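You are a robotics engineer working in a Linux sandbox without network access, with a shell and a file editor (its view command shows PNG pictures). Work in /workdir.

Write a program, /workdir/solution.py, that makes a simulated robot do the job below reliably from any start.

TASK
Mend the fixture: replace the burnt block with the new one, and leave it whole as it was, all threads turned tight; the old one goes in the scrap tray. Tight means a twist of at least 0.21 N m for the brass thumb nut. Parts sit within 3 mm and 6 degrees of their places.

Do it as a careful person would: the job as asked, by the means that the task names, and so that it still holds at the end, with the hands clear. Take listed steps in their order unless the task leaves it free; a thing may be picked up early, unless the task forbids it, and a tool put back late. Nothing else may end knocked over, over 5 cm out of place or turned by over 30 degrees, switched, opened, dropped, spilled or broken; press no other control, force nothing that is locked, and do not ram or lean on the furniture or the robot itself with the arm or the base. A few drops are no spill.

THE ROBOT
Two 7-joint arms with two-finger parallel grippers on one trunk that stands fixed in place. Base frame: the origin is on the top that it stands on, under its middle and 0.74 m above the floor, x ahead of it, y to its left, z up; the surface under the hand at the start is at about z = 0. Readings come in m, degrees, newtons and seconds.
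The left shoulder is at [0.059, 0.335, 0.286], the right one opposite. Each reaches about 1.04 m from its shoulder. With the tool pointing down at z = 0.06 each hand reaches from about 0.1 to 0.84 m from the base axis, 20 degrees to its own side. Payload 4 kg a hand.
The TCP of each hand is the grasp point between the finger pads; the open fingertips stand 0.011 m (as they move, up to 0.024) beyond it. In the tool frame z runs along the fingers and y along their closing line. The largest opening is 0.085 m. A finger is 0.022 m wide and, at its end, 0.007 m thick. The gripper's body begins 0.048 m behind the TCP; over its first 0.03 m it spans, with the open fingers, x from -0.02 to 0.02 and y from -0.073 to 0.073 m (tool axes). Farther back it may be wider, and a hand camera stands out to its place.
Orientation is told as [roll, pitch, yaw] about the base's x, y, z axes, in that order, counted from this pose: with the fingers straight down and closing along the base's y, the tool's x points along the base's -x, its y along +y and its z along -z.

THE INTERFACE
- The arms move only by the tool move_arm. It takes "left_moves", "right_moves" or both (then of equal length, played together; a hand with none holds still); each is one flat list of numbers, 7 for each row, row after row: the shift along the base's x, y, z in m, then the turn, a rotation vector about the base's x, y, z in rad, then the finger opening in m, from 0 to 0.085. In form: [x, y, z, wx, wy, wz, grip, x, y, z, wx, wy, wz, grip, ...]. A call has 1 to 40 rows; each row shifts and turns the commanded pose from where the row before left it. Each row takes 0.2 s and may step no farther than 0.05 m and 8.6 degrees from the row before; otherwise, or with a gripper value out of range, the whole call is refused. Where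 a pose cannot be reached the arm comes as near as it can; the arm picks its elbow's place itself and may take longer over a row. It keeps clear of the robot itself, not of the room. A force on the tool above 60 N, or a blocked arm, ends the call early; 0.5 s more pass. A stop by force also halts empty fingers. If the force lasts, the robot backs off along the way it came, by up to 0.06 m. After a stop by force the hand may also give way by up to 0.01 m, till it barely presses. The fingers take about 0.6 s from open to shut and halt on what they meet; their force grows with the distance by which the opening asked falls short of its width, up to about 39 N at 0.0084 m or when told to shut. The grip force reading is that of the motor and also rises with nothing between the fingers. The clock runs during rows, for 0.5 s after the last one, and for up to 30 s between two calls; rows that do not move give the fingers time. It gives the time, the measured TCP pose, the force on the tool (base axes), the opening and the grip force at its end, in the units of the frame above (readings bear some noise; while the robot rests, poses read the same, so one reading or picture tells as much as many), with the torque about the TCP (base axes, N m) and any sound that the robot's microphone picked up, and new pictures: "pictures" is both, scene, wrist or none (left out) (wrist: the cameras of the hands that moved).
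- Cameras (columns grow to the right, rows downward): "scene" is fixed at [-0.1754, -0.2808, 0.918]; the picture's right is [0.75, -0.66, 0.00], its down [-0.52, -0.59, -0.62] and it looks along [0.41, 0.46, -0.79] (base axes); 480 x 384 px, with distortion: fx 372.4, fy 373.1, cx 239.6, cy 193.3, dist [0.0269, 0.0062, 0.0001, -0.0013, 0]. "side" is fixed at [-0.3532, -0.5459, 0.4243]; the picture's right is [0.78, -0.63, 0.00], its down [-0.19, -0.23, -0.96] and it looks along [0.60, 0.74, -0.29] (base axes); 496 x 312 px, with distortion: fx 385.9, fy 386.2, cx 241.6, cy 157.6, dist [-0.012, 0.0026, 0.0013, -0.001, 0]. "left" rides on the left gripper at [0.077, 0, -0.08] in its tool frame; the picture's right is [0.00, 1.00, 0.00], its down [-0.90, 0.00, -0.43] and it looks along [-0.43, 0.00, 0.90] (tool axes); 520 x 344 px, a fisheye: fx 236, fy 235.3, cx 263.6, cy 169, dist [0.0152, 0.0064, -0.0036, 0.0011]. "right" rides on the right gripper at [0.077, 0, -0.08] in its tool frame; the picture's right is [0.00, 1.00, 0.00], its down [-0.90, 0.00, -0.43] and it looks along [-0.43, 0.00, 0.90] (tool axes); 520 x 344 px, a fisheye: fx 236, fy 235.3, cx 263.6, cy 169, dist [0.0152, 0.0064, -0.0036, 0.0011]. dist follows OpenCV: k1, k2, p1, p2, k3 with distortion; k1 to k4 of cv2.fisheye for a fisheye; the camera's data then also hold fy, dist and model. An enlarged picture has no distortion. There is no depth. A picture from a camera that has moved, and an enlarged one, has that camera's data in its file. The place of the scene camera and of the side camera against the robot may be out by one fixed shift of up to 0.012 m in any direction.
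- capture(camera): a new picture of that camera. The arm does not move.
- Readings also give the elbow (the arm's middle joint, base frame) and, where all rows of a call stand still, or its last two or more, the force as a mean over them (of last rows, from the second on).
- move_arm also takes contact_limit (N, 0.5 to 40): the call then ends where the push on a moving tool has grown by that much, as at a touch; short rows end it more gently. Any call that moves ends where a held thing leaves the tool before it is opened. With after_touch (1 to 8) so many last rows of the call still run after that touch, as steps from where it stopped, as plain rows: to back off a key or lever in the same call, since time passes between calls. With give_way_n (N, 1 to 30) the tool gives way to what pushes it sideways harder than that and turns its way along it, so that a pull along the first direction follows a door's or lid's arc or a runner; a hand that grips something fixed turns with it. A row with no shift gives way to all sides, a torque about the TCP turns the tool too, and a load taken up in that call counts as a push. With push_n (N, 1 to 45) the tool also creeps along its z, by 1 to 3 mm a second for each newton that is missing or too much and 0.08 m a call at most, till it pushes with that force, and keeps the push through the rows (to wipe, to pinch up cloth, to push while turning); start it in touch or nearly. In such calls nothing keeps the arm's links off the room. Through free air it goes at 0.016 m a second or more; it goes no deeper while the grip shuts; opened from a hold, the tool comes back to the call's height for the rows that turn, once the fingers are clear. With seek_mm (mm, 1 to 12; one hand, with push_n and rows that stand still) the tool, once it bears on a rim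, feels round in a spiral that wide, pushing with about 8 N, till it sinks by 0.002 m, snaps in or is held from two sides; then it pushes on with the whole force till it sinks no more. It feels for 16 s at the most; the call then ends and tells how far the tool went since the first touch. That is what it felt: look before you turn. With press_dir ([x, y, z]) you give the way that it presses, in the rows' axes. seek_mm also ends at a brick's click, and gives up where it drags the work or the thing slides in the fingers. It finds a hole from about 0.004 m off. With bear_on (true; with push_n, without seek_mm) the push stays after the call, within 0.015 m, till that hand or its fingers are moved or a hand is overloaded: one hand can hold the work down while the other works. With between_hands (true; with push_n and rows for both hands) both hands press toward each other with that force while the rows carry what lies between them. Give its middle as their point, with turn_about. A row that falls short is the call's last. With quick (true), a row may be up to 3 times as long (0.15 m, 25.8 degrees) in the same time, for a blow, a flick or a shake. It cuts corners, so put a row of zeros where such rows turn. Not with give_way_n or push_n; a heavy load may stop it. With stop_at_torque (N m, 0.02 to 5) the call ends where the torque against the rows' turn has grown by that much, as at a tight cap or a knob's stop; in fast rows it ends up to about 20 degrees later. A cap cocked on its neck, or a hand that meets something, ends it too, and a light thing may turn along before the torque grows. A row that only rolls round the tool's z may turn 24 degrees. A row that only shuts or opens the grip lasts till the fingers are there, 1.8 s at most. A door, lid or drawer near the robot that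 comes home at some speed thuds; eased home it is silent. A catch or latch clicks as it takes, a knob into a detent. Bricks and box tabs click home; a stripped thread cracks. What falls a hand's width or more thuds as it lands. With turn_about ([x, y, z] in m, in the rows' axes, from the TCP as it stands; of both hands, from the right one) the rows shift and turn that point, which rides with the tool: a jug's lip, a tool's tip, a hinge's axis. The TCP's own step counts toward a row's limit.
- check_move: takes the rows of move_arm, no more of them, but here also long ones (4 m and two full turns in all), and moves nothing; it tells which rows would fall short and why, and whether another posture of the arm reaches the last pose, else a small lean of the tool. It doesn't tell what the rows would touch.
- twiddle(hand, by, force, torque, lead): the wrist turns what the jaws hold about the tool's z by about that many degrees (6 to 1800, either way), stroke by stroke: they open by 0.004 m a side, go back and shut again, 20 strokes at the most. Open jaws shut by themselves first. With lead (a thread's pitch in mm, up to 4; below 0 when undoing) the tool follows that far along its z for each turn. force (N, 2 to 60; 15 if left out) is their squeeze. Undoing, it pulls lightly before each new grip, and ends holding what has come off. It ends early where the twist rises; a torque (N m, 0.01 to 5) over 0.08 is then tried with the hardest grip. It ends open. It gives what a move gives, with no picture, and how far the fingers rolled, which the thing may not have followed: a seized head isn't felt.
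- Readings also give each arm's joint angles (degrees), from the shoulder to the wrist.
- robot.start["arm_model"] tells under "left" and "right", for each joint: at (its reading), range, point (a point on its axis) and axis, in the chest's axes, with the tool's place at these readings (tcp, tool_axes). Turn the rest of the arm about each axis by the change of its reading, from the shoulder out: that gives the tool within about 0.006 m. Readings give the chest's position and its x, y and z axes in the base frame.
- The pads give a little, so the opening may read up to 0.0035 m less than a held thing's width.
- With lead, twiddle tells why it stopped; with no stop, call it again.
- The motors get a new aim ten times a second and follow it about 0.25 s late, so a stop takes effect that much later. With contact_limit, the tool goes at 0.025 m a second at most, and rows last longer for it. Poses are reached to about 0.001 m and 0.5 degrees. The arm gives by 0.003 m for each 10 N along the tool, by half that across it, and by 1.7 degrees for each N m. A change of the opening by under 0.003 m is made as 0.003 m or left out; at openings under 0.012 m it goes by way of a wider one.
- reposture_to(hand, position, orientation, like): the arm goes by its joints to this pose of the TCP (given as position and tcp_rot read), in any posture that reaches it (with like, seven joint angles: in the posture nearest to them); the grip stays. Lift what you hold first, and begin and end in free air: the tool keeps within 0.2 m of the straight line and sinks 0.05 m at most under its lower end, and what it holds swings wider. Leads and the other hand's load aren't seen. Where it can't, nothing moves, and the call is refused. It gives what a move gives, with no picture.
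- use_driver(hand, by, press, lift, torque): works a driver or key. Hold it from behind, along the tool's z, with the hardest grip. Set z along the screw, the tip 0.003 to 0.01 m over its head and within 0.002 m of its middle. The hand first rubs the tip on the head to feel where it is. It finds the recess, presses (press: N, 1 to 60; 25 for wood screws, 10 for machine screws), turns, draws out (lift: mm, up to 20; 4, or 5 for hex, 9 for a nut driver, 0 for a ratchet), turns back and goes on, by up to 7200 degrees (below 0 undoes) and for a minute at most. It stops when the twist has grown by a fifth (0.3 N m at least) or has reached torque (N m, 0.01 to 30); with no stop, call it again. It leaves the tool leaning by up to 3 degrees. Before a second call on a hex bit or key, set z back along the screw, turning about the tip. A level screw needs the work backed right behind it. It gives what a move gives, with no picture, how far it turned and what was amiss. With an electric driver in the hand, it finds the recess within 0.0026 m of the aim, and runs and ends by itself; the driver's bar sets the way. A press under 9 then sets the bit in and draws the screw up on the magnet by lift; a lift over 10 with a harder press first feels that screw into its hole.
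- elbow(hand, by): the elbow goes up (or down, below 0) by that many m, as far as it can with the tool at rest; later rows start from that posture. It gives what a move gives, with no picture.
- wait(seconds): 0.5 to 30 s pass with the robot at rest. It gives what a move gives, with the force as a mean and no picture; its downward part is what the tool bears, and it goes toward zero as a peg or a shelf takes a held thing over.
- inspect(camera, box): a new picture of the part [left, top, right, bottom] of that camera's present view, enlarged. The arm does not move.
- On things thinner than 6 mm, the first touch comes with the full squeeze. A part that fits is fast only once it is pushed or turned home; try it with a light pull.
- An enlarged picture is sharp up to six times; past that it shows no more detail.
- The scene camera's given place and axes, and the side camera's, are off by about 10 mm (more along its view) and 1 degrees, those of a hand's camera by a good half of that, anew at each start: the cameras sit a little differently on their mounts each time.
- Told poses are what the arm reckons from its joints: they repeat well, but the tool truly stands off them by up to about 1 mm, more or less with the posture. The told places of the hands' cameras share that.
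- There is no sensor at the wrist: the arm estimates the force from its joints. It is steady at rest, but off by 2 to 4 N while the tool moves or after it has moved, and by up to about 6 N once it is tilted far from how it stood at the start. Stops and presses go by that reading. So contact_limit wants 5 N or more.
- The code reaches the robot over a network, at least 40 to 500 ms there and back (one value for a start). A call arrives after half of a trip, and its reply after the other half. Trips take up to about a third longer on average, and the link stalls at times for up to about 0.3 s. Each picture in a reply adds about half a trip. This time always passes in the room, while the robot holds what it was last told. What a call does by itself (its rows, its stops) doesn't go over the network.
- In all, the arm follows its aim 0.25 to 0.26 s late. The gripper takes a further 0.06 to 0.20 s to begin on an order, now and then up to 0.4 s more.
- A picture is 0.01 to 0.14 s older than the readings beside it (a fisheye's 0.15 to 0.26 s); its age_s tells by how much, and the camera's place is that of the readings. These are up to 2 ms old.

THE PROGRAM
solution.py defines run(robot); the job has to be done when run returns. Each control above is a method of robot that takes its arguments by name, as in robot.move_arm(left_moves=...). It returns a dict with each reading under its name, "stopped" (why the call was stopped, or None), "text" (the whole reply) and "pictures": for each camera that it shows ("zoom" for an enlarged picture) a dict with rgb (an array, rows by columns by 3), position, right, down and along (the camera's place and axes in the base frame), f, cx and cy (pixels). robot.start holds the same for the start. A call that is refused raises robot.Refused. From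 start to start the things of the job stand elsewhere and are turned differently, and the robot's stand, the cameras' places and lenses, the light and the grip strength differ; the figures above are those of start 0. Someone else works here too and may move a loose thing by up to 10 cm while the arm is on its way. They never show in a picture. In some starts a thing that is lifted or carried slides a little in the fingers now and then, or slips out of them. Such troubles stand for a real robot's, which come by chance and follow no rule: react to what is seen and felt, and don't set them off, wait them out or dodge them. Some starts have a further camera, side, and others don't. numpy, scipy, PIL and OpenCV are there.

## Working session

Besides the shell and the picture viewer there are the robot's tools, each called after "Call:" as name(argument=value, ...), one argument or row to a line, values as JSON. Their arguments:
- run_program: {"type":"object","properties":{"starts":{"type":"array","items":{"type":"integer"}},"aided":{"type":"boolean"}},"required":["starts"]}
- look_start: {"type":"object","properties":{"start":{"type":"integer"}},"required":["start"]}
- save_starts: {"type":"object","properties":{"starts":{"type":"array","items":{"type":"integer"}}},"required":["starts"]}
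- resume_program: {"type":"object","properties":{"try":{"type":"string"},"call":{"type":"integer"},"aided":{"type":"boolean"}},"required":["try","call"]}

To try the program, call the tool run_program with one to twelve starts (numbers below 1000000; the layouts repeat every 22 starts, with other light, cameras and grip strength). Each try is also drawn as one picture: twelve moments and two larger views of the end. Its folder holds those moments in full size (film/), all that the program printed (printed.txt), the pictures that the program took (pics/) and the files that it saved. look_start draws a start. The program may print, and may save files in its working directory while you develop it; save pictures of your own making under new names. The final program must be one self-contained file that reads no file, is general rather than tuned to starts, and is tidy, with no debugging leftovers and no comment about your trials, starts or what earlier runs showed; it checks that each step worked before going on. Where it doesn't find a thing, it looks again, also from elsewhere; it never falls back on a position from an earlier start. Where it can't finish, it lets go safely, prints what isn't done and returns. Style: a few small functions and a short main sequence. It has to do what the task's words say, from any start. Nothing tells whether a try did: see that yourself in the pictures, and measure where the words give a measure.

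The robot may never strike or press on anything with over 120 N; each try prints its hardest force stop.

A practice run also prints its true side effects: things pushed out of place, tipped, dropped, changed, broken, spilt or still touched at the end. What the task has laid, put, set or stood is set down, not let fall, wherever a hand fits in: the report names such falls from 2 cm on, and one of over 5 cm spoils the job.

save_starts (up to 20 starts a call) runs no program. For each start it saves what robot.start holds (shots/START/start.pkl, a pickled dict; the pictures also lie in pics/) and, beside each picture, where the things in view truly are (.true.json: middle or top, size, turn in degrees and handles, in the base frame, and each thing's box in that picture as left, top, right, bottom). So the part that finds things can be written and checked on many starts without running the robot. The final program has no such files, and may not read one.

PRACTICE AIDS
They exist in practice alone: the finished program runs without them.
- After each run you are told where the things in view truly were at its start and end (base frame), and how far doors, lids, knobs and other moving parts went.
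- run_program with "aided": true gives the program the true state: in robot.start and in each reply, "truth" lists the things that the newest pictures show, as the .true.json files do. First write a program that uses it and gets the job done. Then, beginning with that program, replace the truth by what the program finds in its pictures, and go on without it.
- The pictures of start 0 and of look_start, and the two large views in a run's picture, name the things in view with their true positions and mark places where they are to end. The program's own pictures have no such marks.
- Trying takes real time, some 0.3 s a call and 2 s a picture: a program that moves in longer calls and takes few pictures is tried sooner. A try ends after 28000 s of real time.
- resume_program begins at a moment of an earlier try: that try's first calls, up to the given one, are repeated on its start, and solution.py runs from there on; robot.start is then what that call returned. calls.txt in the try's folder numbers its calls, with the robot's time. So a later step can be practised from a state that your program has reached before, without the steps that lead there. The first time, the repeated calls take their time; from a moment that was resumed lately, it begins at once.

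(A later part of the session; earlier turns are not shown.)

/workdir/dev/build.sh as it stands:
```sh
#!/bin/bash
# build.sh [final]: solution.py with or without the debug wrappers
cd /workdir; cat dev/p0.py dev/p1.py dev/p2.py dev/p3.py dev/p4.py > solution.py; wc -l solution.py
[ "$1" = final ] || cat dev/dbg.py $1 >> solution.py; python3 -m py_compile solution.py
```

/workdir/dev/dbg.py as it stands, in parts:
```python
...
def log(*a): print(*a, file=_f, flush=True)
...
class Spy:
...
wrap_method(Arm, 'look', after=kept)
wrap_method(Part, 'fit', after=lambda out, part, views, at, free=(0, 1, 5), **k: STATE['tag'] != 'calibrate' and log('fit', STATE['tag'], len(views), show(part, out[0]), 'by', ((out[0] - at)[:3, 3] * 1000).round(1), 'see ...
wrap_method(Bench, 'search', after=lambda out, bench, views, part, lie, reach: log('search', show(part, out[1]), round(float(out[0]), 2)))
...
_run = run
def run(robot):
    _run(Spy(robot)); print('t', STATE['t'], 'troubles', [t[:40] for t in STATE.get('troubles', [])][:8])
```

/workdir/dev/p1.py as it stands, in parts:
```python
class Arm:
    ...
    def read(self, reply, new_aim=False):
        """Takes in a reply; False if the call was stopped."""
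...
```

```bash
cd /workdir/dev; cat p4.py
```

```text
class Job:
    """The things of the job and the steps that handle them."""

    def __init__(self, robot):
        self.robot, self.bench, self.arm, self.main, self.shunned = robot, Bench(), None, None, []
        self.arms = [Arm(robot, side) for side in ('left', 'right')]
        self.tray = Part('scrap tray', 'orange', (0.16, 0.12, 0.03), 0.015)
        self.base = Part('fixture base', 'orange', (0.216, 0.116, 0), 0.052)
        self.new, self.burnt = (Part(name, colour, (0.072, 0.04, 0.024), 0.012, [(0.018, 0, 180), (0.036, 0, 90)], shift(z=0.012), 0.003, 0.008)
                                for name, colour in (('new block', 'yellow'), ('burnt block', 'black')))
        self.plate = Part('nest plate', 'blue', (0.18, 0.052, 0.008), 0.004, [], shift(z=0.029), 0.0025, 0.064)
        self.bar = Part('press bar', 'silver', (0.1795, 0.0355, 0), 0.026, [(0.02, 49, 0)], shift(z=0.073), 0.019, 0.026)
        self.spacers = [Part('spacer', 'black', (0.02, 0.02, 0.03), 0.015, [(0.01, 0, 90)], shift(x, z=0.048), 0.009, 0.056) for x in POSTS]
        self.nuts = [Part('thumb nut', 'yellow', (0.028, 0.028, 0.0106), 0.0107, [(0.0053, 0, 180), (0.014, 0, 90)], shift(x, z=0.0907), 0.008, 0.009)
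                     for x in POSTS]
        self.posts = [Part('post', 'silver', (0.008, 0.008, 0), 0, seat=shift(x, z=0.089)) for x in POSTS]
        self.riders = [self.burnt, self.plate, self.bar, *self.spacers, *self.nuts, *self.posts]
        for part in self.riders:
            part.on, part.local = self.base, shift(z=-THREAD * (part in self.nuts)) @ part.seat

    # Finding things

    def survey(self):
        """Maps the bench from above, finds the things and chooses the arm for the fixture."""
        views, bench = [], self.bench
        for arm in self.arms:
            arm.draw_in()
            view = arm.look()
            ahead = grid(np.linspace(0, 0.3, 30), np.linspace(-0.25, 0.25, 50) - 0.15 * arm.sense, [0])
            arm.bench_colour = np.nanmedian(view.sample(view.rgb, view.project(ahead)[None])[0], axis=0)
            views.append(View(view.picture, arm))
            bench.note_bare(views[-1])
        for arm in self.arms:
            arm.park()
        for part, riders in ((self.tray, []), (self.base, self.riders), (self.new, [])):
            bench.parts += [part, *riders]
            score, at = max((bench.search([view], part, part.lies[0], np.inf) for view in views), key=lambda found: found[0])
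            part.note(shift(*at[:2, 3], yaw=pose_of(at)[5]) @ part.lies[0])
        bench.note_strangers([view.camera[:3, 3] for view in views])
        ease = lambda arm, *parts: min(0.2, *(arm.posture(part.frame @ part.turns @ part.holds[0])[1].max() for part in parts))
        self.main = max(self.arms, key=lambda arm: 10 * ease(arm, self.burnt, *self.spacers) + (ease(arm, self.new) > 0) / 2
                        + min(len(self.served(bench.spots(self.plate), self.plate, arm)) / 40, 1))

    def calibrate(self):
        """Looks at the fixture from several sides to learn how the camera sits on the hand."""
        arm, base, views = self.main, self.base, []
        for x, z, wrist in ((0, 0.19, 0), (0, 0.19, 2.1), (POSTS[0], 0.16, 1), (POSTS[1], 0.16, -1), (0, 0.19, -2.1)):
            self.travel(arm, self.upright(arm, base.frame @ shift(x, z=z), wrist), OPEN)
            views.append(arm.look(base.points()))
            base.note(base.fit(views[-1:], base.frame, reach=0.02)[0])
        start, values = base.frame, np.zeros(9)
        edges = [(view, np.eye(4), view.edges(base, base.fit([view], start, (0, 1, 2, 5), 0.014)[0], 0.001)) for view in views]
        for reach in (0.003, 0.0015, 0):
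            def residue(values):
                at, mount = start @ shift(*values[6:8], yaw=values[8]), frame(values[:6])
                return np.concatenate([edge[3] * view.misfit(edge, at @ seat, view.told @ mount) for view, seat, edge in edges] + [0.003 * values])

            values = optimize.least_squares(residue, values, loss='cauchy', f_scale=0.0003, x_scale=0.01, gtol=1e-14).x
            arm.mount = frame(values[:6])
            base.note(start @ shift(*values[6:8], yaw=values[8]))
            views = [View(view.picture, arm) for view in views]
            edges = [(view, inv(base.frame) @ part.frame, view.edges(part, part.frame, reach))
                     for view in views for part in [base, self.bar, *self.nuts]]

    def locate(self, part, enough=0.35):
        """Looks whether a thing is still in its place, and notes that place more exactly."""
        part = self.base if part.on is self.base else part
        at, seen = part.fit([self.arm.look(part.points())], part.frame, reach=0.008 if self.arm is self.main else 0.016)
        part.lost = seen < enough
        if part.lost:
            raise Trouble(f'the {part.name} is not where it was')
        if seen > 0.35:
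            part.note(at)

    def look_round(self, at, points=None):
        """Pictures of that place from three sides."""
        views, arm = [], self.arm
        for wrist in np.array([-2, 0, 2]) * np.sign(-arm.joints[6] or 1) + np.random.uniform(-0.4, 0.4):
            self.travel(arm, self.upright(arm, shift(*at[:2, 3], 0.2), wrist, 0.03 if points is not None else 0.08), OPEN)
            views.append(arm.look(points))
        return views

    def find(self, part):
        """Looks for a lost thing, first widely, then closely, and notes how it lies."""
        views = self.look_round(part.frame)
        score, at = max((self.bench.search(views, part, lie, 0.3) for lie in part.lies), key=lambda found: found[0])
        seats = [self.base.frame @ part.seat] if part.seat is not None and part is not self.base else []
        starts = [at, *seats]
        at = max((part.fit(views, at) for at in starts), key=lambda found: found[1])[0]
        views = self.look_round(at, placed(at, part.corners * 1.3))
        part.local, part.on = at, None
        starts = [self.bench.search(views, part, lie, 0.03 + norm(part.corners[0]))[1] for lie in part.lies]
        at, seen = max((part.fit(views, at) for at in [*starts, *seats]), key=lambda found: found[1])
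        if seen < 0.3:
            raise Trouble(f'the {part.name} is not to be seen')
        part.note(at, self.base if seats and apart(at, seats[0]) < 0.01 else None)

    # Planning and moving

    def cost(self, arm, hands, points, tilt=1):
        """How awkward these frames of the hand are; infinite where it would touch something or fall short."""
        ease, points = np.minimum(arm.posture(hands)[1], arm.posture(shift(z=HOVER) @ hands)[1]), placed(hands, points)
        failed = sum((apart(hands, other) < 0.03) & (abs(hands - other).max((-1, -2)) < 0.2) for other in self.shunned)
        cost = lean(hands) + 0.5 * (0.35 - ease).clip(0) + 0.3 * failed + 2 * self.bench.wary[self.bench.cells(points)].mean(-1) ** 0.5
        return np.where((ease > 0) & (lean(hands) < tilt) & (self.bench.room(points) > 0), cost, np.inf)

    def upright(self, arm, at, wrist, leeway=0.0):
        """A pose there, or with some leeway nearby, with the fingers down and the last joint near that angle."""
        self.bench.update()
        around = np.vstack([[0, 0, 0], circle(leeway, 0, 8), circle(2 * leeway, 0, 8), circle(4 * leeway, 0, 8)])
        hands = shift(*(at[:3, 3] + around).T[..., None], yaw=np.arange(0, 6.28, 0.1)).reshape(-1, 4, 4)
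        cost = self.cost(arm, hands, hand_points(0.05, 0.028)).clip(0, 99) + abs(arm.posture(hands)[0][:, 6] - wrist)
        return arm.pose_for(hands[np.argmin(cost + 15 * apart(hands @ shift(-leeway / 2), at))])

    def served(self, spots, part, arm):
        """Those of the spots where this arm takes the part from straight above."""
        self.bench.update()
        holds = part.lies[0] @ part.turns[:16] @ part.holds[0]
        spots = spots[arm.posture(spots[:, None] @ holds)[1].max(1) > 0.1][:6000 // len(holds)]
        return spots[self.cost(arm, spots[:, None] @ holds, hand_points(part.gap, part.width)).min(1) < 0.6]

    def spots(self, part, lie, helpers=()):
        """Frames for the part on the bench, if possible where the main arm and the helpers take it easily."""
        spots = self.bench.spots(part)
        for arm in (self.main, *helpers):
            served = self.served(spots, part, arm)
            spots = served if len(served) else spots
        return (spots[:1600 // len(part.turns), None] @ part.turns @ lie).reshape(-1, 4, 4)

    def keep_room(self):
        """Keeps spots free for the long parts, and one where a block can go from one grip to the next."""
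        for part, helpers in ((self.plate, []), (self.bar, []), (self.new, self.arms)):
            self.bench.kept += [(part.width, placed(spot, part.corners)) for spot in self.spots(part, part.lies[0], helpers)[:1]]

    def plan(self, part, goals, on=None):
        """The arm, hold and goal that move the part with the least tilt and travel; None if there are none."""
        self.bench.update()
        held, fixture = part.on in self.arms, self.base in (on, part.on)
        points, tilt, best = hand_points(part.gap, part.width), 0.6 if fixture else 0.95, (np.inf, None)
        turns, holds = (part.turns[:1], inv(part.local)[None]) if held else (part.turns, part.holds)
        for arm in [part.on] if held else [self.main] if fixture else self.arms:
            starts = part.frame @ turns[:, None] @ holds
            wrist = arm.posture(starts)[0][..., 6]
            first = 0 * wrist if held else self.cost(arm, starts, points, tilt) + 30 * part.shallow + 0.01 * abs(wrist - arm.joints[6])
            hold = np.flatnonzero(first.min(0) < np.inf)
            turn, ends = first.argmin(0)[hold], goals[:, None] @ holds[hold]
            joints, ease = arm.posture(ends)
            rough = first[turn, hold] + 0.02 * abs(joints[..., 6] - wrist[turn, hold]) + apart(goals, part.frame)[:, None]
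            order = np.argsort(rough + lean(ends) + 9 * (ease < 0), axis=None)[:8000]
            total = rough.flat[order] + self.cost(arm, ends.reshape(-1, 4, 4)[order], points, tilt) + 0.6 * (arm is not self.arm)
            if len(total) and total.min() < best[0]:
                goal, i = divmod(order[total.argmin()], len(hold))
                best = total.min(), (arm, turns[turn[i]] @ holds[hold[i]], goals[goal] @ inv(turns[turn[i]]))
        return best[1]

    def travel(self, arm, goal, gap=None):
        """Takes the hand to the goal, or as far above it as is clear, by the lowest and shortest of some arcs."""
        if arm is not self.arm:
            self.retire()
            arm.reposture(arm.home)
            arm.reposture(arm.door(frame(goal)))
            self.arm = arm
        arm.gap, share = gap or arm.gap, np.linspace(0, 1, 100)[:, None]
        self.bench.update()
        load = [placed(part.local, part.solid) for part in self.bench.parts if part.on is arm]
        points = np.vstack([hand_points(arm.gap, arm.gap) * [0.94, 0.94, 1], *load])
        bows = grid([0, 0.04, -0.05, 0.09, 0.15, 0.22], [0, 0.07, -0.07], [0, 0.06, 0.12, 0.2], [0], [0], [0])
        paths = arm.aim + share * (goal - arm.aim) + np.sin(np.pi * share) ** 0.7 * bows[:, None]
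        for _ in range(2):
            z = paths[..., 2] + (0.018 - self.bench.room(placed(frame(paths), points))).clip(0)
            paths[..., 2] = np.minimum(np.maximum.accumulate(z, 1), np.maximum.accumulate(z[:, ::-1], 1)[:, ::-1])
        lengths, ease = norm(np.diff(paths[..., :3], axis=1), axis=2).sum(1), arm.posture(frame(paths))[1].min(1)
        near = self.bench.wary[self.bench.cells(placed(frame(paths), points))].mean((1, 2))
        best = np.argmin(lengths + 2 * z.max(1) + (0.3 - ease).clip(0) + 9 * (ease < 0) + 5 * near + 99 * (z.max(1) > 0.5))
        if ease[best] < -0.25 or z[best].max() > 0.5:
            raise Trouble('there is no clear way')
        count = int(max(lengths[best] / 0.028, abs(goal - arm.aim)[3:].sum() / 0.135)) + 1
        path = paths[best, np.linspace(0, 99, count + 1).round().astype(int)]
        path[:, 2] = ndimage.maximum_filter1d(path[:, 2], 3)
        if not arm.move(path[0], *path, path[-1]):
            raise Trouble('the arm was stopped on its way')

    def retire(self):
        if self.arm:
            self.travel(self.arm, self.arm.door(self.arm.frame))
            self.arm.reposture(self.arm.home)
            self.arm.park()
        self.arm = None

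    # Handling things

    def lower(self, arm, pose):
        if not (arm.move(pose, contact_limit=12) and arm.settle(pose)):
            raise Trouble('the fingers met something')

    def pick(self, arm, part, hold):
        """Takes the part in that hold and lifts it clear of its place."""
        above = part.points()[:, 2].max() + 0.012 - placed(part.frame @ hold, hand_points(part.gap, part.gap))[:, 2].min()
        self.travel(arm, raised(arm.pose_for(part.frame @ hold), HOVER), part.gap)
        self.locate(part)
        arm.settle(raised(arm.pose_for(part.frame @ hold), above))
        if part.on is not self.base:
            self.locate(part, 0.2)
        pose = arm.pose_for(part.frame @ hold)
        self.lower(arm, pose)
        arm.grip(part.width - 0.009)
        before, part.on, part.local = (part.on, part.local), arm, inv(hold)
        if not arm.holds(part):
            raise Trouble(f'the fingers missed the {part.name}')
        if not arm.move(raised(pose, 0.012 + part.entry * (before[0] is self.base)), contact_limit=18):
            if arm.holds(part):
                arm.move(pose, contact_limit=12)
                part.on, part.local = before
            raise Trouble(f'the {part.name} did not come away')

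    def put(self, arm, part, goal, on):
        """Sets the held part down in the goal frame: on the base, in the tray or on the bench."""
        entry, seat = part.entry * (on is self.base), inv(on.frame) @ goal if on else goal
        self.travel(arm, raised(arm.pose_for(goal @ inv(part.local)), entry + (0.06 if on is self.tray else 0.02)))
        if on:
            self.locate(on, 0.15)
        at, seen = part.fit([arm.look(part.points())], part.frame, [2])
        if seen > 0.55 and at[2, 3] < part.frame[2, 3] - 0.002:
            part.note(at, arm)
        goal = on.frame @ seat if on else goal
        down = arm.pose_for(goal @ inv(part.local))
        arm.settle(raised(down, entry + 0.012))
        for _ in range(3):
            if arm.move(down, down, contact_limit=10, step=0.003) or not entry or arm.pose[2] < down[2] + 0.003:
                break
            arm.read(self.robot.move_arm(**{arm.side + '_moves': [0.0] * 6 + [arm.gap]}, push_n=8, seek_mm=4, press_dir=[0, 0, -1]), new_aim=True)
            down[:2] = arm.pose[:2]
        if not arm.holds(part) or arm.pose[2] > down[2] + (entry / 2 if 0 < entry < 0.02 else 0.012):
            raise Trouble(f'the {part.name} did not go down')
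        part.note(goal, on if entry else None)
        arm.grip(part.gap)
        arm.move(*[raised(arm.aim, HOVER)] * 2)

    def bring(self, part, goals=None, on=None):
        """Brings the part into one of the goal frames on a thing, or else to a free spot. Where that takes a new
        grip or a turn over first, it only lays the part down for that and returns False."""
        held = part.on in self.arms
        for thing in (part, on):
            if thing and thing.lost and not held:
                self.find(thing)
        plan = not (on and held) and self.plan(part, on.frame @ goals if on else self.spots(part, part.lies[0]), on)
        arm, hold, goal = (plan or self.plan(part, self.spots(part, part.lies[0], self.arms))
                           or self.plan(part, self.spots(part, part.lies[-1])) or [None] * 3)
        if not arm:
            part.lost = not held
            raise Trouble(f'there is no way to move the {part.name}')
        if not held:
            self.shunned.append(part.frame @ hold)
            self.pick(arm, part, hold)
        self.shunned[-1:] = [goal @ hold]
        self.put(arm, part, goal, on if plan else None)
        self.shunned.pop()
        return bool(plan)

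    def stage(self, part):
        """Leaves the new block where the main arm takes it easily, or brings it to such a place."""
        return len(self.served((part.frame @ inv(part.lies[0]))[None], part, self.main)) or self.bring(part)

    def recover(self, part):
        """Gets the hand clear after a step that went wrong."""
        arm = self.arm
        if part.on is arm and not arm.holds(part):
            part.on, part.local, part.lost = None, shift(*arm.pose[:2]) @ part.lies[0], True
        if part.on is not arm:
            arm.grip(max(part.gap, arm.gap))
        up = np.r_[arm.aim[:2], max(arm.aim[2], min(arm.aim[2] + 0.07, 0.22)), arm.aim[3:]]
        away = up[:2] - FEET[norm(FEET - up[:2], axis=1).argmin()]
        arm.move(up, up) or arm.move(up + np.r_[0.2 * away, 0, 0, 0, 0])

    def insist(self, step, part, *where):
        """Repeats a step, getting clear after each mishap, till it is done."""
        self.shunned, reason = [], f'the {part.name} could not be moved'
        for _ in range(9):
            try:
                if step(part, *where):
                    return
            except (Trouble, self.robot.Refused) as trouble:
                reason = trouble
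                self.recover(part)
        raise Trouble(reason)

    # Threads

    def sweep(self, nut):
        """The hand's poses at both ends of the longest clear stroke round a nut, the undoing way."""
        middle = self.upright(self.main, nut.frame @ nut.holds[0], 0)
        poses = middle + np.linspace(-2.4, 2.4, 49)[:, None] * [0, 0, 0, 0, 0, 1]
        poses[:, 5] -= self.main.sense * self.main.posture(frame(middle))[0][6]
        runs = ndimage.label(self.cost(self.main, frame(poses), hand_points(nut.gap, nut.width)) < np.inf)[0]
        return poses[runs == np.bincount(runs, runs > 0).argmax()][[0, -1]]

    def strokes(self, nut, sense, most):
        """Turns a nut off (sense 1) or on (-1) by strokes of the wrist; tells the turns after each, still gripping."""
        arm = self.main
        if self.base.lost:
            self.find(self.base)
        self.travel(arm, raised(self.sweep(nut).mean(0), HOVER), nut.gap)
        self.locate(nut)
        first, last = self.sweep(nut)[::sense]
        stroke, rise = (last - first)[5] / 2 / np.pi, lambda turns: min(turns * LEAD, THREAD)
        arm.settle(raised((first + last) / 2, 0.025))
        self.lower(arm, (first + last) / 2)
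        for done in np.arange(0, sense * most, stroke):
            arm.move(raised(first, rise(done)), gap=nut.width + 0.012)
            arm.grip(nut.width - 0.006)
            if not arm.holds(nut):
                raise Trouble('the fingers missed a thumb nut')
            arm.move(raised(last, rise(done + stroke)))
            yield abs(done + stroke)
            arm.grip(nut.width + 0.012)
        arm.move(raised((first + last) / 2, rise(done + stroke)))

    def undo(self, nut):
        """Unscrews a nut till it comes away in the hand."""
        arm = self.main
        for turns in self.strokes(nut, 1, 10):
            if turns > 6.5 and (arm.move(raised(arm.aim, 0.02), contact_limit=10) or arm.pose[2] > nut.frame[2, 3] + 0.032):
                nut.on, nut.local = arm, inv(nut.holds[0])
                return True
        raise Trouble('a thumb nut does not come off')

    def tighten(self, nut):
        arm = self.main
        for _ in self.strokes(nut, -1, 4.2):
            pass
        start = arm.aim
        for _ in range(14):
            reply = self.robot.twiddle(hand=arm.side, by=120, lead=LEAD * 1000, torque=TIGHT)
            arm.read(reply, new_aim=True)
            arm.move(np.r_[start[:2], arm.pose[2], start[3:]], gap=nut.width + 0.012)
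            if 'tight' in reply['text']:
                break
        nut.local = shift(z=-THREAD) @ nut.seat
        arm.move(*[raised(arm.aim, HOVER)] * 2, gap=nut.gap)
        return True


def tray_places(part):
    """Frames for the part on the tray's floor, well inside its walls."""
    inside = grid([0, -0.015, 0.015, -0.03, 0.03], [0, -0.015, 0.015], np.arange(0, 6.2, np.pi / 6))
    goals = shift(inside[:, 0], inside[:, 1], -0.011, yaw=inside[:, 2]) @ part.lies[0]
    return goals[(np.abs(placed(goals, part.corners)[..., :2]) < [0.06, 0.04]).all((1, 2))]


def run(robot):
    job = Job(robot)
    stack = [job.plate, *job.spacers, job.bar]
    try:
        job.survey()
        job.calibrate()
        job.keep_room()
        job.insist(job.stage, job.new)
        for nut in job.nuts:
            job.insist(job.undo, nut)
            job.insist(job.bring, nut)
        for part in stack[::-1]:
            job.insist(job.bring, part)
        job.insist(job.bring, job.burnt, tray_places(job.burnt), job.tray)
        for part in [job.new, *stack, *job.nuts]:
            job.insist(job.bring, part, part.seat @ part.turns, job.base)
        for nut in job.nuts:
            job.insist(job.tighten, nut)
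        job.retire()
    except Trouble as trouble:
        print('Not done:', trouble)
```

```bash
cd /workdir/dev; python3 - <<'E'
s=open('dbg.py').read()
s=s.replace("after=lambda out, part, views, at, free=(0, 1, 5), **k:","after=lambda out, part, views, at, *a, **k:")
s=s.replace("""    _run(Spy(robot)); print('t',""","""    try: _run(Spy(robot))
    except Exception as e:
        import traceback; log(traceback.format_exc()); print('CRASH', repr(e)[:150], [(f.name, f.lineno) for f in traceback.extract_tb(e.__traceback__) if f.name != 'outer'][-3:])
    print('t',""")
open('dbg.py','w').write(s)
E
./build.sh; cat mock.py; cat lg.sh; cat kp.py; ls ../runs | tail -30
```

```text
779 solution.py
import sys,re,time,types; sys.path.insert(0,'/workdir/dev')
from off import *
from multiprocessing import Pool
LOG=[]
os.chdir('/tmp')
for f in ('p0','p1','p2','p3','p4','dbg'): exec(compile(open(f'/workdir/dev/{f}.py').read(),f,'exec'))
def log(*a): LOG.append(' '.join(map(str,a)))
Arm.look=Arm.look.__wrapped__; Part.fit=lambda p,views,at,*a,**k:(at,1)
class Robot:
    class Refused(Exception): pass
    def __init__(s,run,start):
        s.start=pickle.load(open(f'/workdir/shots/{start%22}/start.pkl','rb')); s.st=dict(s.start); s.run=run; s.job=None
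    def reply(s,side):
        arm=[a for a in s.job.arms if a.side==side][0]
        H=frame(np.r_[s.st[side+'_position'],np.radians(s.st[side+'_tcp_rot'])]); q,m=arm.posture(H)
        s.st[side+'_joint angles']=np.degrees(q); s.st['fingers rolled']=0; s.st['text']='chest axes tight'; return dict(s.st)
    def move_arm(s,**k):
        side='left' if 'left_moves' in k else 'right'; rows=np.reshape(k[side+'_moves'],(-1,7)); assert len(rows)<=40
        assert (norm(rows[:,:3],axis=1)<=0.05).all() and (norm(rows[:,3:6],axis=1)<=0.15).all(), rows
        R=Rotation.from_euler('xyz',s.st[side+'_tcp_rot'],degrees=True)
        for r in rows: R=Rotation.from_rotvec(r[3:6])*R
        s.st[side+'_position']=s.st[side+'_position']+rows[:,:3].sum(0); s.st[side+'_tcp_rot']=R.as_euler('xyz',degrees=True); s.st['time']+=0.2*len(rows)+0.8
        s.st[side+'_opening']=rows[-1,6]+0.008
        return s.reply(side)
    def reposture_to(s,hand,position,orientation,like):
        s.st[hand+'_position']=np.array(position); s.st[hand+'_tcp_rot']=orientation; s.st['time']+=5; return s.reply(hand)
    def twiddle(s,hand,**k): return s.reply(hand)
    def capture(s,camera): return {'pictures':{camera:load(pics(s.run,camera)[1 if s.run<'013' else 1])}}
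def one(run):
    start=int(run.split('start')[1]); LOG.clear(); r=Robot(run,start); T=truth(start); t0=time.time(); errs=[]
    init=Job.__init__
    def init2(self,robot): init(self,robot); r.job=self
    def calibrate(self):
        for part,name in ((self.tray,'scrap tray'),(self.base,'fixture base'),(self.new,'new block')):
            t=T[name]; c=t.get('centre',t.get('top')); errs.append(f"{norm(part.frame[:2,3]-c[:2])*1000:.0f}/{(np.degrees(pose_of(part.frame)[5])-t['yaw']+90)%180-90:.0f}")
            part.note(shift(c[0],c[1],yaw=np.radians(t['yaw']))@part.lies[0])
        self.travel(self.main,self.upright(self.main,self.base.frame@shift(z=0.19),0),OPEN)
    look=Arm.look
    Job.__init__=init2; Job.calibrate=calibrate; Job.locate=lambda *a:True
    Arm.look=lambda s,points=None: look(s) if points is None else types.SimpleNamespace(fit=lambda p,at,*a,**k:(at,1))
    import io,contextlib,traceback
    out=io.StringIO()
    with contextlib.redirect_stdout(out):
        try: globals()['run'](r)
        except Exception as e: print(repr(e)[:100],[(f.name,f.lineno) for f in traceback.extract_tb(e.__traceback__)][-3:])
    b=r.job.bench; b.update(); im=np.dstack([np.clip(b.heights/0.15,0,1)*255,b.bare*120,(b.heights>0)*90]).astype(np.uint8)[::-1,::-1][20:260,20:620]; Image.fromarray(im).save(f'/tmp/mock{start:02d}.png')
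    open(f'/tmp/mock{start}.txt','w').write('\n'.join(LOG))
    plans=[l.split() for l in LOG if l.startswith('plan')]
    tilts=[round(np.degrees(max(abs(float(v)) for v in re.findall(r'-?\d+\.\d*',l)[3:5]+re.findall(r'-?\d+\.\d*',l)[9:11]))) if 'from' in l else '-' for l in LOG if l.startswith('plan')]
    return f"{start} {''.join(l[2][0] for l in plans)} {[t for t in tilts if t]} {errs} {[l for l in LOG if l.startswith('main')][0][:7]} {out.getvalue().strip()} cpu {time.time()-t0:.0f}"
if __name__=='__main__':
    runs=[os.path.basename(d) for a in sys.argv[1:] for d in sorted(glob.glob('/workdir/runs/'+a))]
    with Pool(2,maxtasksperchild=1) as p:
        for o in p.imap(one,runs): print(o)
#!/bin/bash
# lg.sh run [width]: short log
grep -v -E "^   [lr] .*\] $" runs/$1/log.txt | sed 's/ q \[[^]]*\]//; s/  */ /g; s/\[ /[/g; s/stopped in row/row/; s/([a-z]* hand)//' | cut -c1-${2:-170}
import pickle, sys, glob, numpy as np, cv2
def kept(pat):
    for f in sorted(glob.glob(f'/workdir/runs/{pat}/kept.pkl')):
        with open(f,'rb') as h:
            i=0
            while True:
                try: k=pickle.load(h)
                except EOFError: break
                k['run']=f.split('/')[-2]; k['i']=i; i+=1
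                yield k
def rgb(k): return cv2.imdecode(k['png'],1)
def sheet(ims, cols, w, labels=None):
    ims=[cv2.resize(i,(w,int(w*i.shape[0]/i.shape[1])),interpolation=cv2.INTER_AREA) for i in ims]
    h=max(i.shape[0] for i in ims); rows=-(-len(ims)//cols); S=np.zeros((rows*h,cols*w,3),np.uint8)
    for n,i in enumerate(ims):
        S[n//cols*h:n//cols*h+i.shape[0], n%cols*w:(n%cols+1)*w]=i
        if labels: cv2.putText(S,labels[n],(n%cols*w+3,n//cols*h+12),0,.4,(255,0,255),1)
    cv2.imwrite('/workdir/dev/v.png',S[...,::-1])
if __name__=='__main__':
    pat,tag,name,cols,w,n=sys.argv[1:7]
    ks=[k for k in kept(pat) if k['tag'] in tag.split(',') and any(x in k['name'] for x in name.split(','))]
    ks=ks[::max(1,len(ks)//int(n))][:int(n)]
    sheet([rgb(k) for k in ks],int(cols),int(w),[f"{k['run'][9:]} {k['i']} {k['tag']}" for k in ks])
013_start10
013_start2
013_start5
014_start0
014_start10
014_start2
014_start5
015_start10
016_start0
016_start1
016_start10
016_start12
016_start13
016_start2
016_start4
016_start5
016_start7
016_start8
017_start2
018_start2
019_start0
019_start10
019_start12
019_start13
019_start14
019_start17
019_start2
019_start4
019_start5
019_start8
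```

Call:
run_program(
  starts=[0,2,4,10,13,14],
  aided=true,
)

```text
start 0: the program ran to its end; ended at 1481 s after 494 calls; force stops 0; side effects: none; picture: runs/020_start0/film.png
truly, at the start (base frame, m): fixture base middle [0.221, 0.25, 0.071], turned -114.0 degrees; new block middle [0.059, -0.102, 0.015], turned -37.0 degrees; blue nest plate middle [0.22, 0.25, 0.083], turned -114.0 degrees; black spacer middle [0.251, 0.319, 0.1], turned -114.0 degrees; black spacer middle [0.19, 0.181, 0.1], turned -114.0 degrees; press bar middle [0.22, 0.25, 0.112], turned -114.0 degrees; brass thumb nut middle [0.251, 0.319, 0.133], turned -114.0 degrees; brass thumb nut middle [0.19, 0.181, 0.133], turned -114.0 degrees; burnt block middle [0.22, 0.25, 0.067], turned -114.0 degrees; scrap tray top [0.235, -0.16, 0.004], turned -90.0 degrees; bottom left small parts cabinet drawer middle [0.565, 0.095, 0.339], slid to 0.0 (shut 0.0, open 0.125); bottom second small parts cabinet drawer middle [0.565, -0.002, 0.339], slid to 0.0 (shut 0.0, open 0.125); third left small parts cabinet drawer middle [0.565, 0.095, 0.412], slid to 0.0 (shut 0.0, open 0.125); third second small parts cabinet drawer middle [0.565, -0.002, 0.412], slid to 0.0 (shut 0.0, open 0.125); bottom third small parts cabinet drawer middle [0.565, -0.099, 0.339], slid to 0.0 (shut 0.0, open 0.125); second left small parts cabinet drawer middle [0.565, 0.095, 0.485], slid to 0.0 (shut 0.0, open 0.125)
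truly, at the end (base frame, m): fixture base middle [0.22, 0.25, 0.071], turned -114.0 degrees; new block middle [0.22, 0.251, 0.067], turned 66.0 degrees; blue nest plate middle [0.22, 0.25, 0.083], turned -113.0 degrees; black spacer middle [0.25, 0.319, 0.1], turned -89.0 degrees; black spacer middle [0.19, 0.181, 0.1], turned -114.0 degrees; press bar middle [0.22, 0.25, 0.112], turned -113.0 degrees; brass thumb nut middle [0.251, 0.319, 0.133], turned 88.0 degrees; brass thumb nut middle [0.19, 0.182, 0.133], turned 139.0 degrees; burnt block middle [0.235, -0.128, 0.019], turned 180.0 degrees; scrap tray top [0.235, -0.16, 0.004], turned -90.0 degrees; top right small parts cabinet drawer middle [0.565, -0.196, 0.558], slid to 0.0 (shut 0.0, open 0.125); second right small parts cabinet drawer middle [0.565, -0.196, 0.485], slid to 0.0 (shut 0.0, open 0.125); top third small parts cabinet drawer middle [0.565, -0.099, 0.558], slid to 0.0 (shut 0.0, open 0.125); top left small parts cabinet drawer middle [0.565, 0.095, 0.558], slid to 0.0 (shut 0.0, open 0.125); third right small parts cabinet drawer middle [0.565, -0.196, 0.412], slid to 0.0 (shut 0.0, open 0.125); second third small parts cabinet drawer middle [0.565, -0.099, 0.485], slid to 0.0 (shut 0.0, open 0.125)
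truly, parts that move: bottom left small parts cabinet drawer slides from 0 (shut) to 125 (open) mm: 0 at the start, 0 to 0 on the way, 0 at the end; bottom second small parts cabinet drawer slides from 0 (shut) to 125 (open) mm: 0 at the start, 0 to 0 on the way, 0 at the end; third left small parts cabinet drawer slides from 0 (shut) to 125 (open) mm: 0 at the start, 0 to 0 on the way, 0 at the end; third second small parts cabinet drawer slides from 0 (shut) to 125 (open) mm: 0 at the start, 0 to 0 on the way, 0 at the end; bottom third small parts cabinet drawer slides from 0 (shut) to 125 (open) mm: 0 at the start, 0 to 0 on the way, 0 at the end; second left small parts cabinet drawer slides from 0 (shut) to 125 (open) mm: 0 at the start, 0 to 0 on the way, 0 at the end; second right small parts cabinet drawer slides from 0 (shut) to 125 (open) mm: 0 at the start, 0 to 0 on the way, 0 at the end; third right small parts cabinet drawer slides from 0 (shut) to 125 (open) mm: 0 at the start, 0 to 0 on the way, 0 at the end
DROP thumb nut put [0.1693 0.1269 0.1355]
t 1481.2 troubles ['the arm was stopped on its way']

start 2: the program ran to its end; ended at 1388 s after 469 calls; force stops 0; side effects: none; picture: runs/020_start2/film.png
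truly, at the start (base frame, m): fixture base middle [0.151, 0.572, 0.071], turned -79.0 degrees; new block middle [0.293, 0.425, 0.015], turned 60.0 degrees; blue nest plate middle [0.151, 0.572, 0.083], turned -79.0 degrees; black spacer middle [0.137, 0.645, 0.1], turned -79.0 degrees; black spacer middle [0.166, 0.498, 0.1], turned -79.0 degrees; press bar middle [0.151, 0.572, 0.112], turned -79.0 degrees; brass thumb nut middle [0.137, 0.645, 0.133], turned -79.0 degrees; brass thumb nut middle [0.166, 0.498, 0.133], turned -79.0 degrees; burnt block middle [0.151, 0.572, 0.067], turned -79.0 degrees; scrap tray top [0.095, 0.174, 0.004], turned 96.0 degrees; bottom right small parts cabinet drawer middle [0.565, 0.154, 0.339], slid to 0.0 (shut 0.0, open 0.125); third right small parts cabinet drawer middle [0.565, 0.154, 0.412], slid to 0.0 (shut 0.0, open 0.125); second right small parts cabinet drawer middle [0.565, 0.154, 0.485], slid to 0.0 (shut 0.0, open 0.125); bottom third small parts cabinet drawer middle [0.565, 0.251, 0.339], slid to 0.0 (shut 0.0, open 0.125); third third small parts cabinet drawer middle [0.565, 0.251, 0.412], slid to 0.0 (shut 0.0, open 0.125); top right small parts cabinet drawer middle [0.565, 0.154, 0.558], slid to 0.0 (shut 0.0, open 0.125)
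truly, at the end (base frame, m): fixture base middle [0.151, 0.571, 0.071], turned -79.0 degrees; new block middle [0.151, 0.571, 0.067], turned 101.0 degrees; blue nest plate middle [0.151, 0.571, 0.083], turned -79.0 degrees; black spacer middle [0.137, 0.645, 0.1], turned -79.0 degrees; black spacer middle [0.165, 0.498, 0.1], turned -105.0 degrees; press bar middle [0.151, 0.571, 0.112], turned -79.0 degrees; brass thumb nut middle [0.137, 0.645, 0.133], turned 151.0 degrees; brass thumb nut middle [0.165, 0.498, 0.133], turned 139.0 degrees; burnt block middle [0.096, 0.158, 0.019], turned 126.0 degrees; scrap tray top [0.095, 0.174, 0.004], turned 96.0 degrees; top second small parts cabinet drawer middle [0.565, 0.348, 0.558], slid to 0.0 (shut 0.0, open 0.125); top third small parts cabinet drawer middle [0.565, 0.251, 0.558], slid to 0.0 (shut 0.0, open 0.125); top left small parts cabinet drawer middle [0.565, 0.445, 0.558], slid to 0.0 (shut 0.0, open 0.125); second second small parts cabinet drawer middle [0.565, 0.348, 0.485], slid to 0.0 (shut 0.0, open 0.125); second third small parts cabinet drawer middle [0.565, 0.251, 0.485], slid to 0.0 (shut 0.0, open 0.125); top right small parts cabinet drawer middle [0.565, 0.154, 0.558], slid to 0.0 (shut 0.0, open 0.125)
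truly, parts that move: bottom right small parts cabinet drawer slides from 0 (shut) to 125 (open) mm: 0 at the start, 0 to 0 on the way, 0 at the end; third right small parts cabinet drawer slides from 0 (shut) to 125 (open) mm: 0 at the start, 0 to 0 on the way, 0 at the end; second right small parts cabinet drawer slides from 0 (shut) to 125 (open) mm: 0 at the start, 0 to 0 on the way, 0 at the end; bottom third small parts cabinet drawer slides from 0 (shut) to 125 (open) mm: 0 at the start, 0 to 0 on the way, 0 at the end; third third small parts cabinet drawer slides from 0 (shut) to 125 (open) mm: 0 at the start, 0 to 0 on the way, 0 at the end; top right small parts cabinet drawer slides from 0 (shut) to 125 (open) mm: 0 at the start, 0 to 0 on the way, 0 at the end; second second small parts cabinet drawer slides from 0 (shut) to 125 (open) mm: 0 at the start, 0 to 0 on the way, 0 at the end; third second small parts cabinet drawer slides from 0 (shut) to 125 (open) mm: 0 at the start, 0 to 0 on the way, 0 at the end
t 1387.5 troubles []

start 4: the program ran to its end; ended at 580 s after 221 calls; force stops 0; side effects: fx burnt is still touched; picture: runs/020_start4/film.png
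truly, at the start (base frame, m): fixture base middle [0.201, 0.577, 0.071], turned -125.0 degrees; new block middle [0.038, 0.203, 0.015], turned 77.0 degrees; blue nest plate middle [0.201, 0.577, 0.083], turned -125.0 degrees; black spacer middle [0.244, 0.638, 0.1], turned -125.0 degrees; black spacer middle [0.158, 0.516, 0.1], turned -125.0 degrees; press bar middle [0.201, 0.577, 0.112], turned -125.0 degrees; brass thumb nut middle [0.244, 0.638, 0.133], turned -125.0 degrees; brass thumb nut middle [0.158, 0.516, 0.133], turned -125.0 degrees; burnt block middle [0.201, 0.577, 0.067], turned -125.0 degrees; scrap tray top [0.224, 0.304, 0.004], turned -86.0 degrees; third right small parts cabinet drawer middle [0.565, 0.154, 0.412], slid to 0.0 (shut 0.0, open 0.125); bottom right small parts cabinet drawer middle [0.565, 0.154, 0.339], slid to 0.0 (shut 0.0, open 0.125); second right small parts cabinet drawer middle [0.565, 0.154, 0.485], slid to 0.0 (shut 0.0, open 0.125); third third small parts cabinet drawer middle [0.565, 0.251, 0.412], slid to 0.0 (shut 0.0, open 0.125); bottom third small parts cabinet drawer middle [0.565, 0.251, 0.339], slid to 0.0 (shut 0.0, open 0.125); top right small parts cabinet drawer middle [0.565, 0.154, 0.558], slid to 0.0 (shut 0.0, open 0.125)
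truly, at the end (base frame, m): fixture base middle [0.201, 0.577, 0.071], turned -125.0 degrees; new block middle [0.169, 0.074, 0.015], turned 45.0 degrees; blue nest plate middle [0.08, 0.72, 0.006], turned -105.0 degrees; black spacer middle [0.17, 0.764, 0.015], turned -112.0 degrees; black spacer middle [0.005, 0.704, 0.015], turned -87.0 degrees; press bar middle [0.305, 0.51, 0.013], turned -120.0 degrees; brass thumb nut middle [0.26, 0.78, 0.008], turned -178.0 degrees; brass thumb nut middle [0.289, 0.72, 0.008], turned -179.0 degrees; burnt block middle [0.201, 0.577, 0.2], turned -125.0 degrees; scrap tray top [0.224, 0.304, 0.004], turned -86.0 degrees; leaflet middle [0.475, 0.488, 0.133], turned -99.0 degrees; scrap tray middle [0.224, 0.304, 0.015], turned -86.0 degrees; bottom left small parts cabinet drawer middle [0.565, 0.445, 0.339], slid to 0.0 (shut 0.0, open 0.125); third left small parts cabinet drawer middle [0.565, 0.445, 0.412], slid to 0.0 (shut 0.0, open 0.125); bottom second small parts cabinet drawer middle [0.565, 0.348, 0.339], slid to 0.0 (shut 0.0, open 0.125)
truly, parts that move: third right small parts cabinet drawer slides from 0 (shut) to 125 (open) mm: 0 at the start, 0 to 0 on the way, 0 at the end; bottom right small parts cabinet drawer slides from 0 (shut) to 125 (open) mm: 0 at the start, 0 to 0 on the way, 0 at the end; second right small parts cabinet drawer slides from 0 (shut) to 125 (open) mm: 0 at the start, 0 to 0 on the way, 0 at the end; third third small parts cabinet drawer slides from 0 (shut) to 125 (open) mm: 0 at the start, 0 to 0 on the way, 0 at the end; bottom third small parts cabinet drawer slides from 0 (shut) to 125 (open) mm: 0 at the start, 0 to 0 on the way, 0 at the end; top right small parts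 cabinet drawer slides from 0 (shut) to 125 (open) mm: 0 at the start, 0 to 0 on the way, 0 at the end; second second small parts cabinet drawer slides from 0 (shut) to 125 (open) mm: 0 at the start, 0 to 0 on the way, 0 at the end; third second small parts cabinet drawer slides from 0 (shut) to 125 (open) mm: 0 at the start, 0 to 0 on the way, 0 at the end
Not done: there is no clear way
t 580.3 troubles ['there is no clear way', 'there is no clear way', 'there is no clear way', 'there is no clear way', 'there is no clear way', 'there is no clear way', 'there is no clear way', 'there is no clear way']

start 10: the program ran to its end; ended at 876 s after 361 calls; force stops 0; side effects: fx nest is still touched; picture: runs/020_start10/film.png
truly, at the start (base frame, m): fixture base middle [0.202, -0.086, 0.071], turned 107.0 degrees; new block middle [-0.012, -0.132, 0.015], turned 168.0 degrees; blue nest plate middle [0.202, -0.086, 0.083], turned 107.0 degrees; black spacer middle [0.225, -0.158, 0.1], turned 107.0 degrees; black spacer middle [0.18, -0.014, 0.1], turned 107.0 degrees; press bar middle [0.202, -0.086, 0.112], turned 107.0 degrees; brass thumb nut middle [0.225, -0.158, 0.133], turned 107.0 degrees; brass thumb nut middle [0.18, -0.014, 0.133], turned 107.0 degrees; burnt block middle [0.202, -0.086, 0.067], turned 107.0 degrees; scrap tray top [0.015, 0.16, 0.004], turned 90.0 degrees
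truly, at the end (base frame, m): fixture base middle [0.202, -0.086, 0.071], turned 107.0 degrees; new block middle [0.201, -0.081, 0.071], turned 107.0 degrees; blue nest plate middle [0.202, -0.085, 0.204], turned 107.0 degrees; black spacer middle [-0.04, -0.194, 0.015], turned 68.0 degrees; black spacer middle [0.275, -0.24, 0.015], turned -67.0 degrees; press bar middle [0.2, 0.09, 0.013], turned 165.0 degrees; brass thumb nut middle [0.095, -0.165, 0.008], turned 23.0 degrees; brass thumb nut middle [0.095, -0.091, 0.008], turned 157.0 degrees; burnt block middle [0.002, 0.14, 0.019], turned -178.0 degrees; scrap tray top [0.015, 0.16, 0.004], turned 90.0 degrees; scrap tray middle [0.015, 0.16, 0.015], turned 90.0 degrees
truly, parts that move: bottom left small parts cabinet drawer slides from 0 (shut) to 125 (open) mm: 0 at the start, 0 to 0 on the way, 0 at the end; bottom second small parts cabinet drawer slides from 0 (shut) to 125 (open) mm: 0 at the start, 0 to 0 on the way, 0 at the end; third left small parts cabinet drawer slides from 0 (shut) to 125 (open) mm: 0 at the start, 0 to 0 on the way, 0 at the end; third second small parts cabinet drawer slides from 0 (shut) to 125 (open) mm: 0 at the start, 0 to 0 on the way, 0 at the end; bottom third small parts cabinet drawer slides from 0 (shut) to 125 (open) mm: 0 at the start, 0 to 0 on the way, 0 at the end; bottom right small parts cabinet drawer slides from 0 (shut) to 125 (open) mm: 0 at the start, 0 to 0 on the way, 0 at the end
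Not done: the fixture base is not where it was
t 876.2 troubles ['the fixture base is not where it was', 'the fixture base is not where it was', 'the fixture base is not where it was', 'the fixture base is not where it was', 'the fixture base is not where it was']

start 13: the program ran to its end; ended at 1459 s after 470 calls; force stops 0; side effects: none; picture: runs/020_start13/film.png
truly, at the start (base frame, m): fixture base middle [0.219, 0.119, 0.071], turned -80.0 degrees; new block middle [0.104, -0.185, 0.015], turned -103.0 degrees; blue nest plate middle [0.219, 0.119, 0.083], turned -80.0 degrees; black spacer middle [0.232, 0.045, 0.1], turned -80.0 degrees; press bar middle [0.219, 0.119, 0.112], turned -80.0 degrees; brass thumb nut middle [0.205, 0.192, 0.133], turned -80.0 degrees; brass thumb nut middle [0.232, 0.045, 0.133], turned -80.0 degrees; burnt block middle [0.219, 0.119, 0.067], turned -80.0 degrees; scrap tray top [0.235, -0.21, 0.004], turned -90.0 degrees; bottom second small parts cabinet drawer middle [0.565, -0.052, 0.339], slid to 0.0 (shut 0.0, open 0.125); third second small parts cabinet drawer middle [0.565, -0.052, 0.412], slid to 0.0 (shut 0.0, open 0.125); bottom left small parts cabinet drawer middle [0.565, 0.045, 0.339], slid to 0.0 (shut 0.0, open 0.125); third left small parts cabinet drawer middle [0.565, 0.045, 0.412], slid to 0.0 (shut 0.0, open 0.125); second second small parts cabinet drawer middle [0.565, -0.052, 0.485], slid to 0.0 (shut 0.0, open 0.125); second left small parts cabinet drawer middle [0.565, 0.045, 0.485], slid to 0.0 (shut 0.0, open 0.125); bottom third small parts cabinet drawer middle [0.565, -0.149, 0.339], slid to 0.0 (shut 0.0, open 0.125)
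truly, at the end (base frame, m): fixture base middle [0.218, 0.118, 0.071], turned -80.0 degrees; new block middle [0.218, 0.119, 0.067], turned -79.0 degrees; blue nest plate middle [0.218, 0.118, 0.083], turned -79.0 degrees; black spacer middle [0.205, 0.193, 0.1], turned -56.0 degrees; black spacer middle [0.232, 0.045, 0.1], turned -77.0 degrees; press bar middle [0.219, 0.119, 0.112], turned -80.0 degrees; brass thumb nut middle [0.205, 0.192, 0.133], turned 178.0 degrees; brass thumb nut middle [0.232, 0.045, 0.133], turned 176.0 degrees; burnt block middle [0.234, -0.195, 0.019], turned 90.0 degrees; scrap tray top [0.235, -0.21, 0.004], turned -90.0 degrees; top right small parts cabinet drawer middle [0.565, -0.246, 0.558], slid to 0.0 (shut 0.0, open 0.125); second right small parts cabinet drawer middle [0.565, -0.246, 0.485], slid to 0.0 (shut 0.0, open 0.125); top third small parts cabinet drawer middle [0.565, -0.149, 0.558], slid to 0.0 (shut 0.0, open 0.125); second third small parts cabinet drawer middle [0.565, -0.149, 0.485], slid to 0.0 (shut 0.0, open 0.125); third right small parts cabinet drawer middle [0.565, -0.246, 0.412], slid to 0.0 (shut 0.0, open 0.125); top second small parts cabinet drawer middle [0.565, -0.052, 0.558], slid to 0.0 (shut 0.0, open 0.125)
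truly, parts that move: bottom second small parts cabinet drawer slides from 0 (shut) to 125 (open) mm: 0 at the start, 0 to 0 on the way, 0 at the end; third second small parts cabinet drawer slides from 0 (shut) to 125 (open) mm: 0 at the start, 0 to 0 on the way, 0 at the end; bottom left small parts cabinet drawer slides from 0 (shut) to 125 (open) mm: 0 at the start, 0 to 0 on the way, 0 at the end; third left small parts cabinet drawer slides from 0 (shut) to 125 (open) mm: 0 at the start, 0 to 0 on the way, 0 at the end; second second small parts cabinet drawer slides from 0 (shut) to 125 (open) mm: 0 at the start, 0 to 0 on the way, 0 at the end; second left small parts cabinet drawer slides from 0 (shut) to 125 (open) mm: 0 at the start, 0 to 0 on the way, 0 at the end; bottom third small parts cabinet drawer slides from 0 (shut) to 125 (open) mm: 0 at the start, 0 to 0 on the way, 0 at the end; second right small parts cabinet drawer slides from 0 (shut) to 125 (open) mm: 0 at the start, 0 to 0 on the way, 0 at the end
t 1458.8 troubles []

start 14: the program ran to its end; ended at 901 s after 413 calls; force stops 0; side effects: none; picture: runs/020_start14/film.png
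truly, at the start (base frame, m): fixture base middle [0.252, 0.059, 0.071], turned -77.0 degrees; new block middle [0.059, -0.139, 0.015], turned 133.0 degrees; blue nest plate middle [0.252, 0.059, 0.083], turned -77.0 degrees; black spacer middle [0.234, 0.132, 0.1], turned -77.0 degrees; black spacer middle [0.269, -0.014, 0.1], turned -77.0 degrees; press bar middle [0.252, 0.059, 0.112], turned -77.0 degrees; brass thumb nut middle [0.234, 0.132, 0.133], turned -77.0 degrees; brass thumb nut middle [0.269, -0.014, 0.133], turned -77.0 degrees; burnt block middle [0.252, 0.059, 0.067], turned -77.0 degrees; scrap tray top [0.235, -0.31, 0.004], turned -90.0 degrees; third third small parts cabinet drawer middle [0.565, -0.249, 0.412], slid to 0.0 (shut 0.0, open 0.125); bottom third small parts cabinet drawer middle [0.565, -0.249, 0.339], slid to 0.0 (shut 0.0, open 0.125); third second small parts cabinet drawer middle [0.565, -0.152, 0.412], slid to 0.0 (shut 0.0, open 0.125); bottom second small parts cabinet drawer middle [0.565, -0.152, 0.339], slid to 0.0 (shut 0.0, open 0.125); second third small parts cabinet drawer middle [0.565, -0.249, 0.485], slid to 0.0 (shut 0.0, open 0.125); third right small parts cabinet drawer middle [0.565, -0.346, 0.412], slid to 0.0 (shut 0.0, open 0.125)
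truly, at the end (base frame, m): fixture base middle [0.252, 0.059, 0.071], turned -77.0 degrees; new block middle [0.252, 0.059, 0.067], turned 103.0 degrees; blue nest plate middle [0.252, 0.059, 0.083], turned -76.0 degrees; black spacer middle [0.234, 0.133, 0.1], turned 171.0 degrees; black spacer middle [0.268, -0.014, 0.1], turned -101.0 degrees; press bar middle [0.252, 0.059, 0.112], turned -77.0 degrees; brass thumb nut middle [0.171, -0.18, 0.008], turned 178.0 degrees; brass thumb nut middle [0.26, -0.063, 0.013], turned -6.0 degrees; burnt block middle [0.237, -0.295, 0.019], turned -90.0 degrees; scrap tray top [0.235, -0.31, 0.004], turned -90.0 degrees; leaflet middle [0.473, -0.068, 0.133], turned -88.0 degrees; top right small parts cabinet drawer middle [0.565, -0.346, 0.558], slid to 0.0 (shut 0.0, open 0.125); top third small parts cabinet drawer middle [0.565, -0.249, 0.558], slid to 0.0 (shut 0.0, open 0.125); bottom left small parts cabinet drawer middle [0.565, -0.055, 0.339], slid to 0.0 (shut 0.0, open 0.125); bottom second small parts cabinet drawer middle [0.565, -0.152, 0.339], slid to 0.0 (shut 0.0, open 0.125); second right small parts cabinet drawer middle [0.565, -0.346, 0.485], slid to 0.0 (shut 0.0, open 0.125)
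truly, parts that move: third third small parts cabinet drawer slides from 0 (shut) to 125 (open) mm: 0 at the start, 0 to 0 on the way, 0 at the end; bottom third small parts cabinet drawer slides from 0 (shut) to 125 (open) mm: 0 at the start, 0 to 0 on the way, 0 at the end; third second small parts cabinet drawer slides from 0 (shut) to 125 (open) mm: 0 at the start, 0 to 0 on the way, 0 at the end; bottom second small parts cabinet drawer slides from 0 (shut) to 125 (open) mm: 0 at the start, 0 to 0 on the way, 0 at the end; second third small parts cabinet drawer slides from 0 (shut) to 125 (open) mm: 0 at the start, 0 to 0 on the way, 0 at the end; third right small parts cabinet drawer slides from 0 (shut) to 125 (open) mm: 0 at the start, 0 to 0 on the way, 0 at the end; second right small parts cabinet drawer slides from 0 (shut) to 125 (open) mm: 0 at the start, 0 to 0 on the way, 0 at the end; top right small parts cabinet drawer slides from 0 (shut) to 125 (open) mm: 0 at the start, 0 to 0 on the way, 0 at the end
DROP thumb nut put [ 0.2753 -0.0387  0.1875]
Not done: there is no way to move the thumb nut
t 900.9 troubles ['the arm was stopped on its way', 'there is no way to move the thumb nut', 'there is no way to move the thumb nut', 'there is no way to move the thumb nut', 'there is no way to move the thumb nut', 'there is no way to move the thumb nut', 'there is no way to move the thumb nut', 'there is no way to move the thumb nut']
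```

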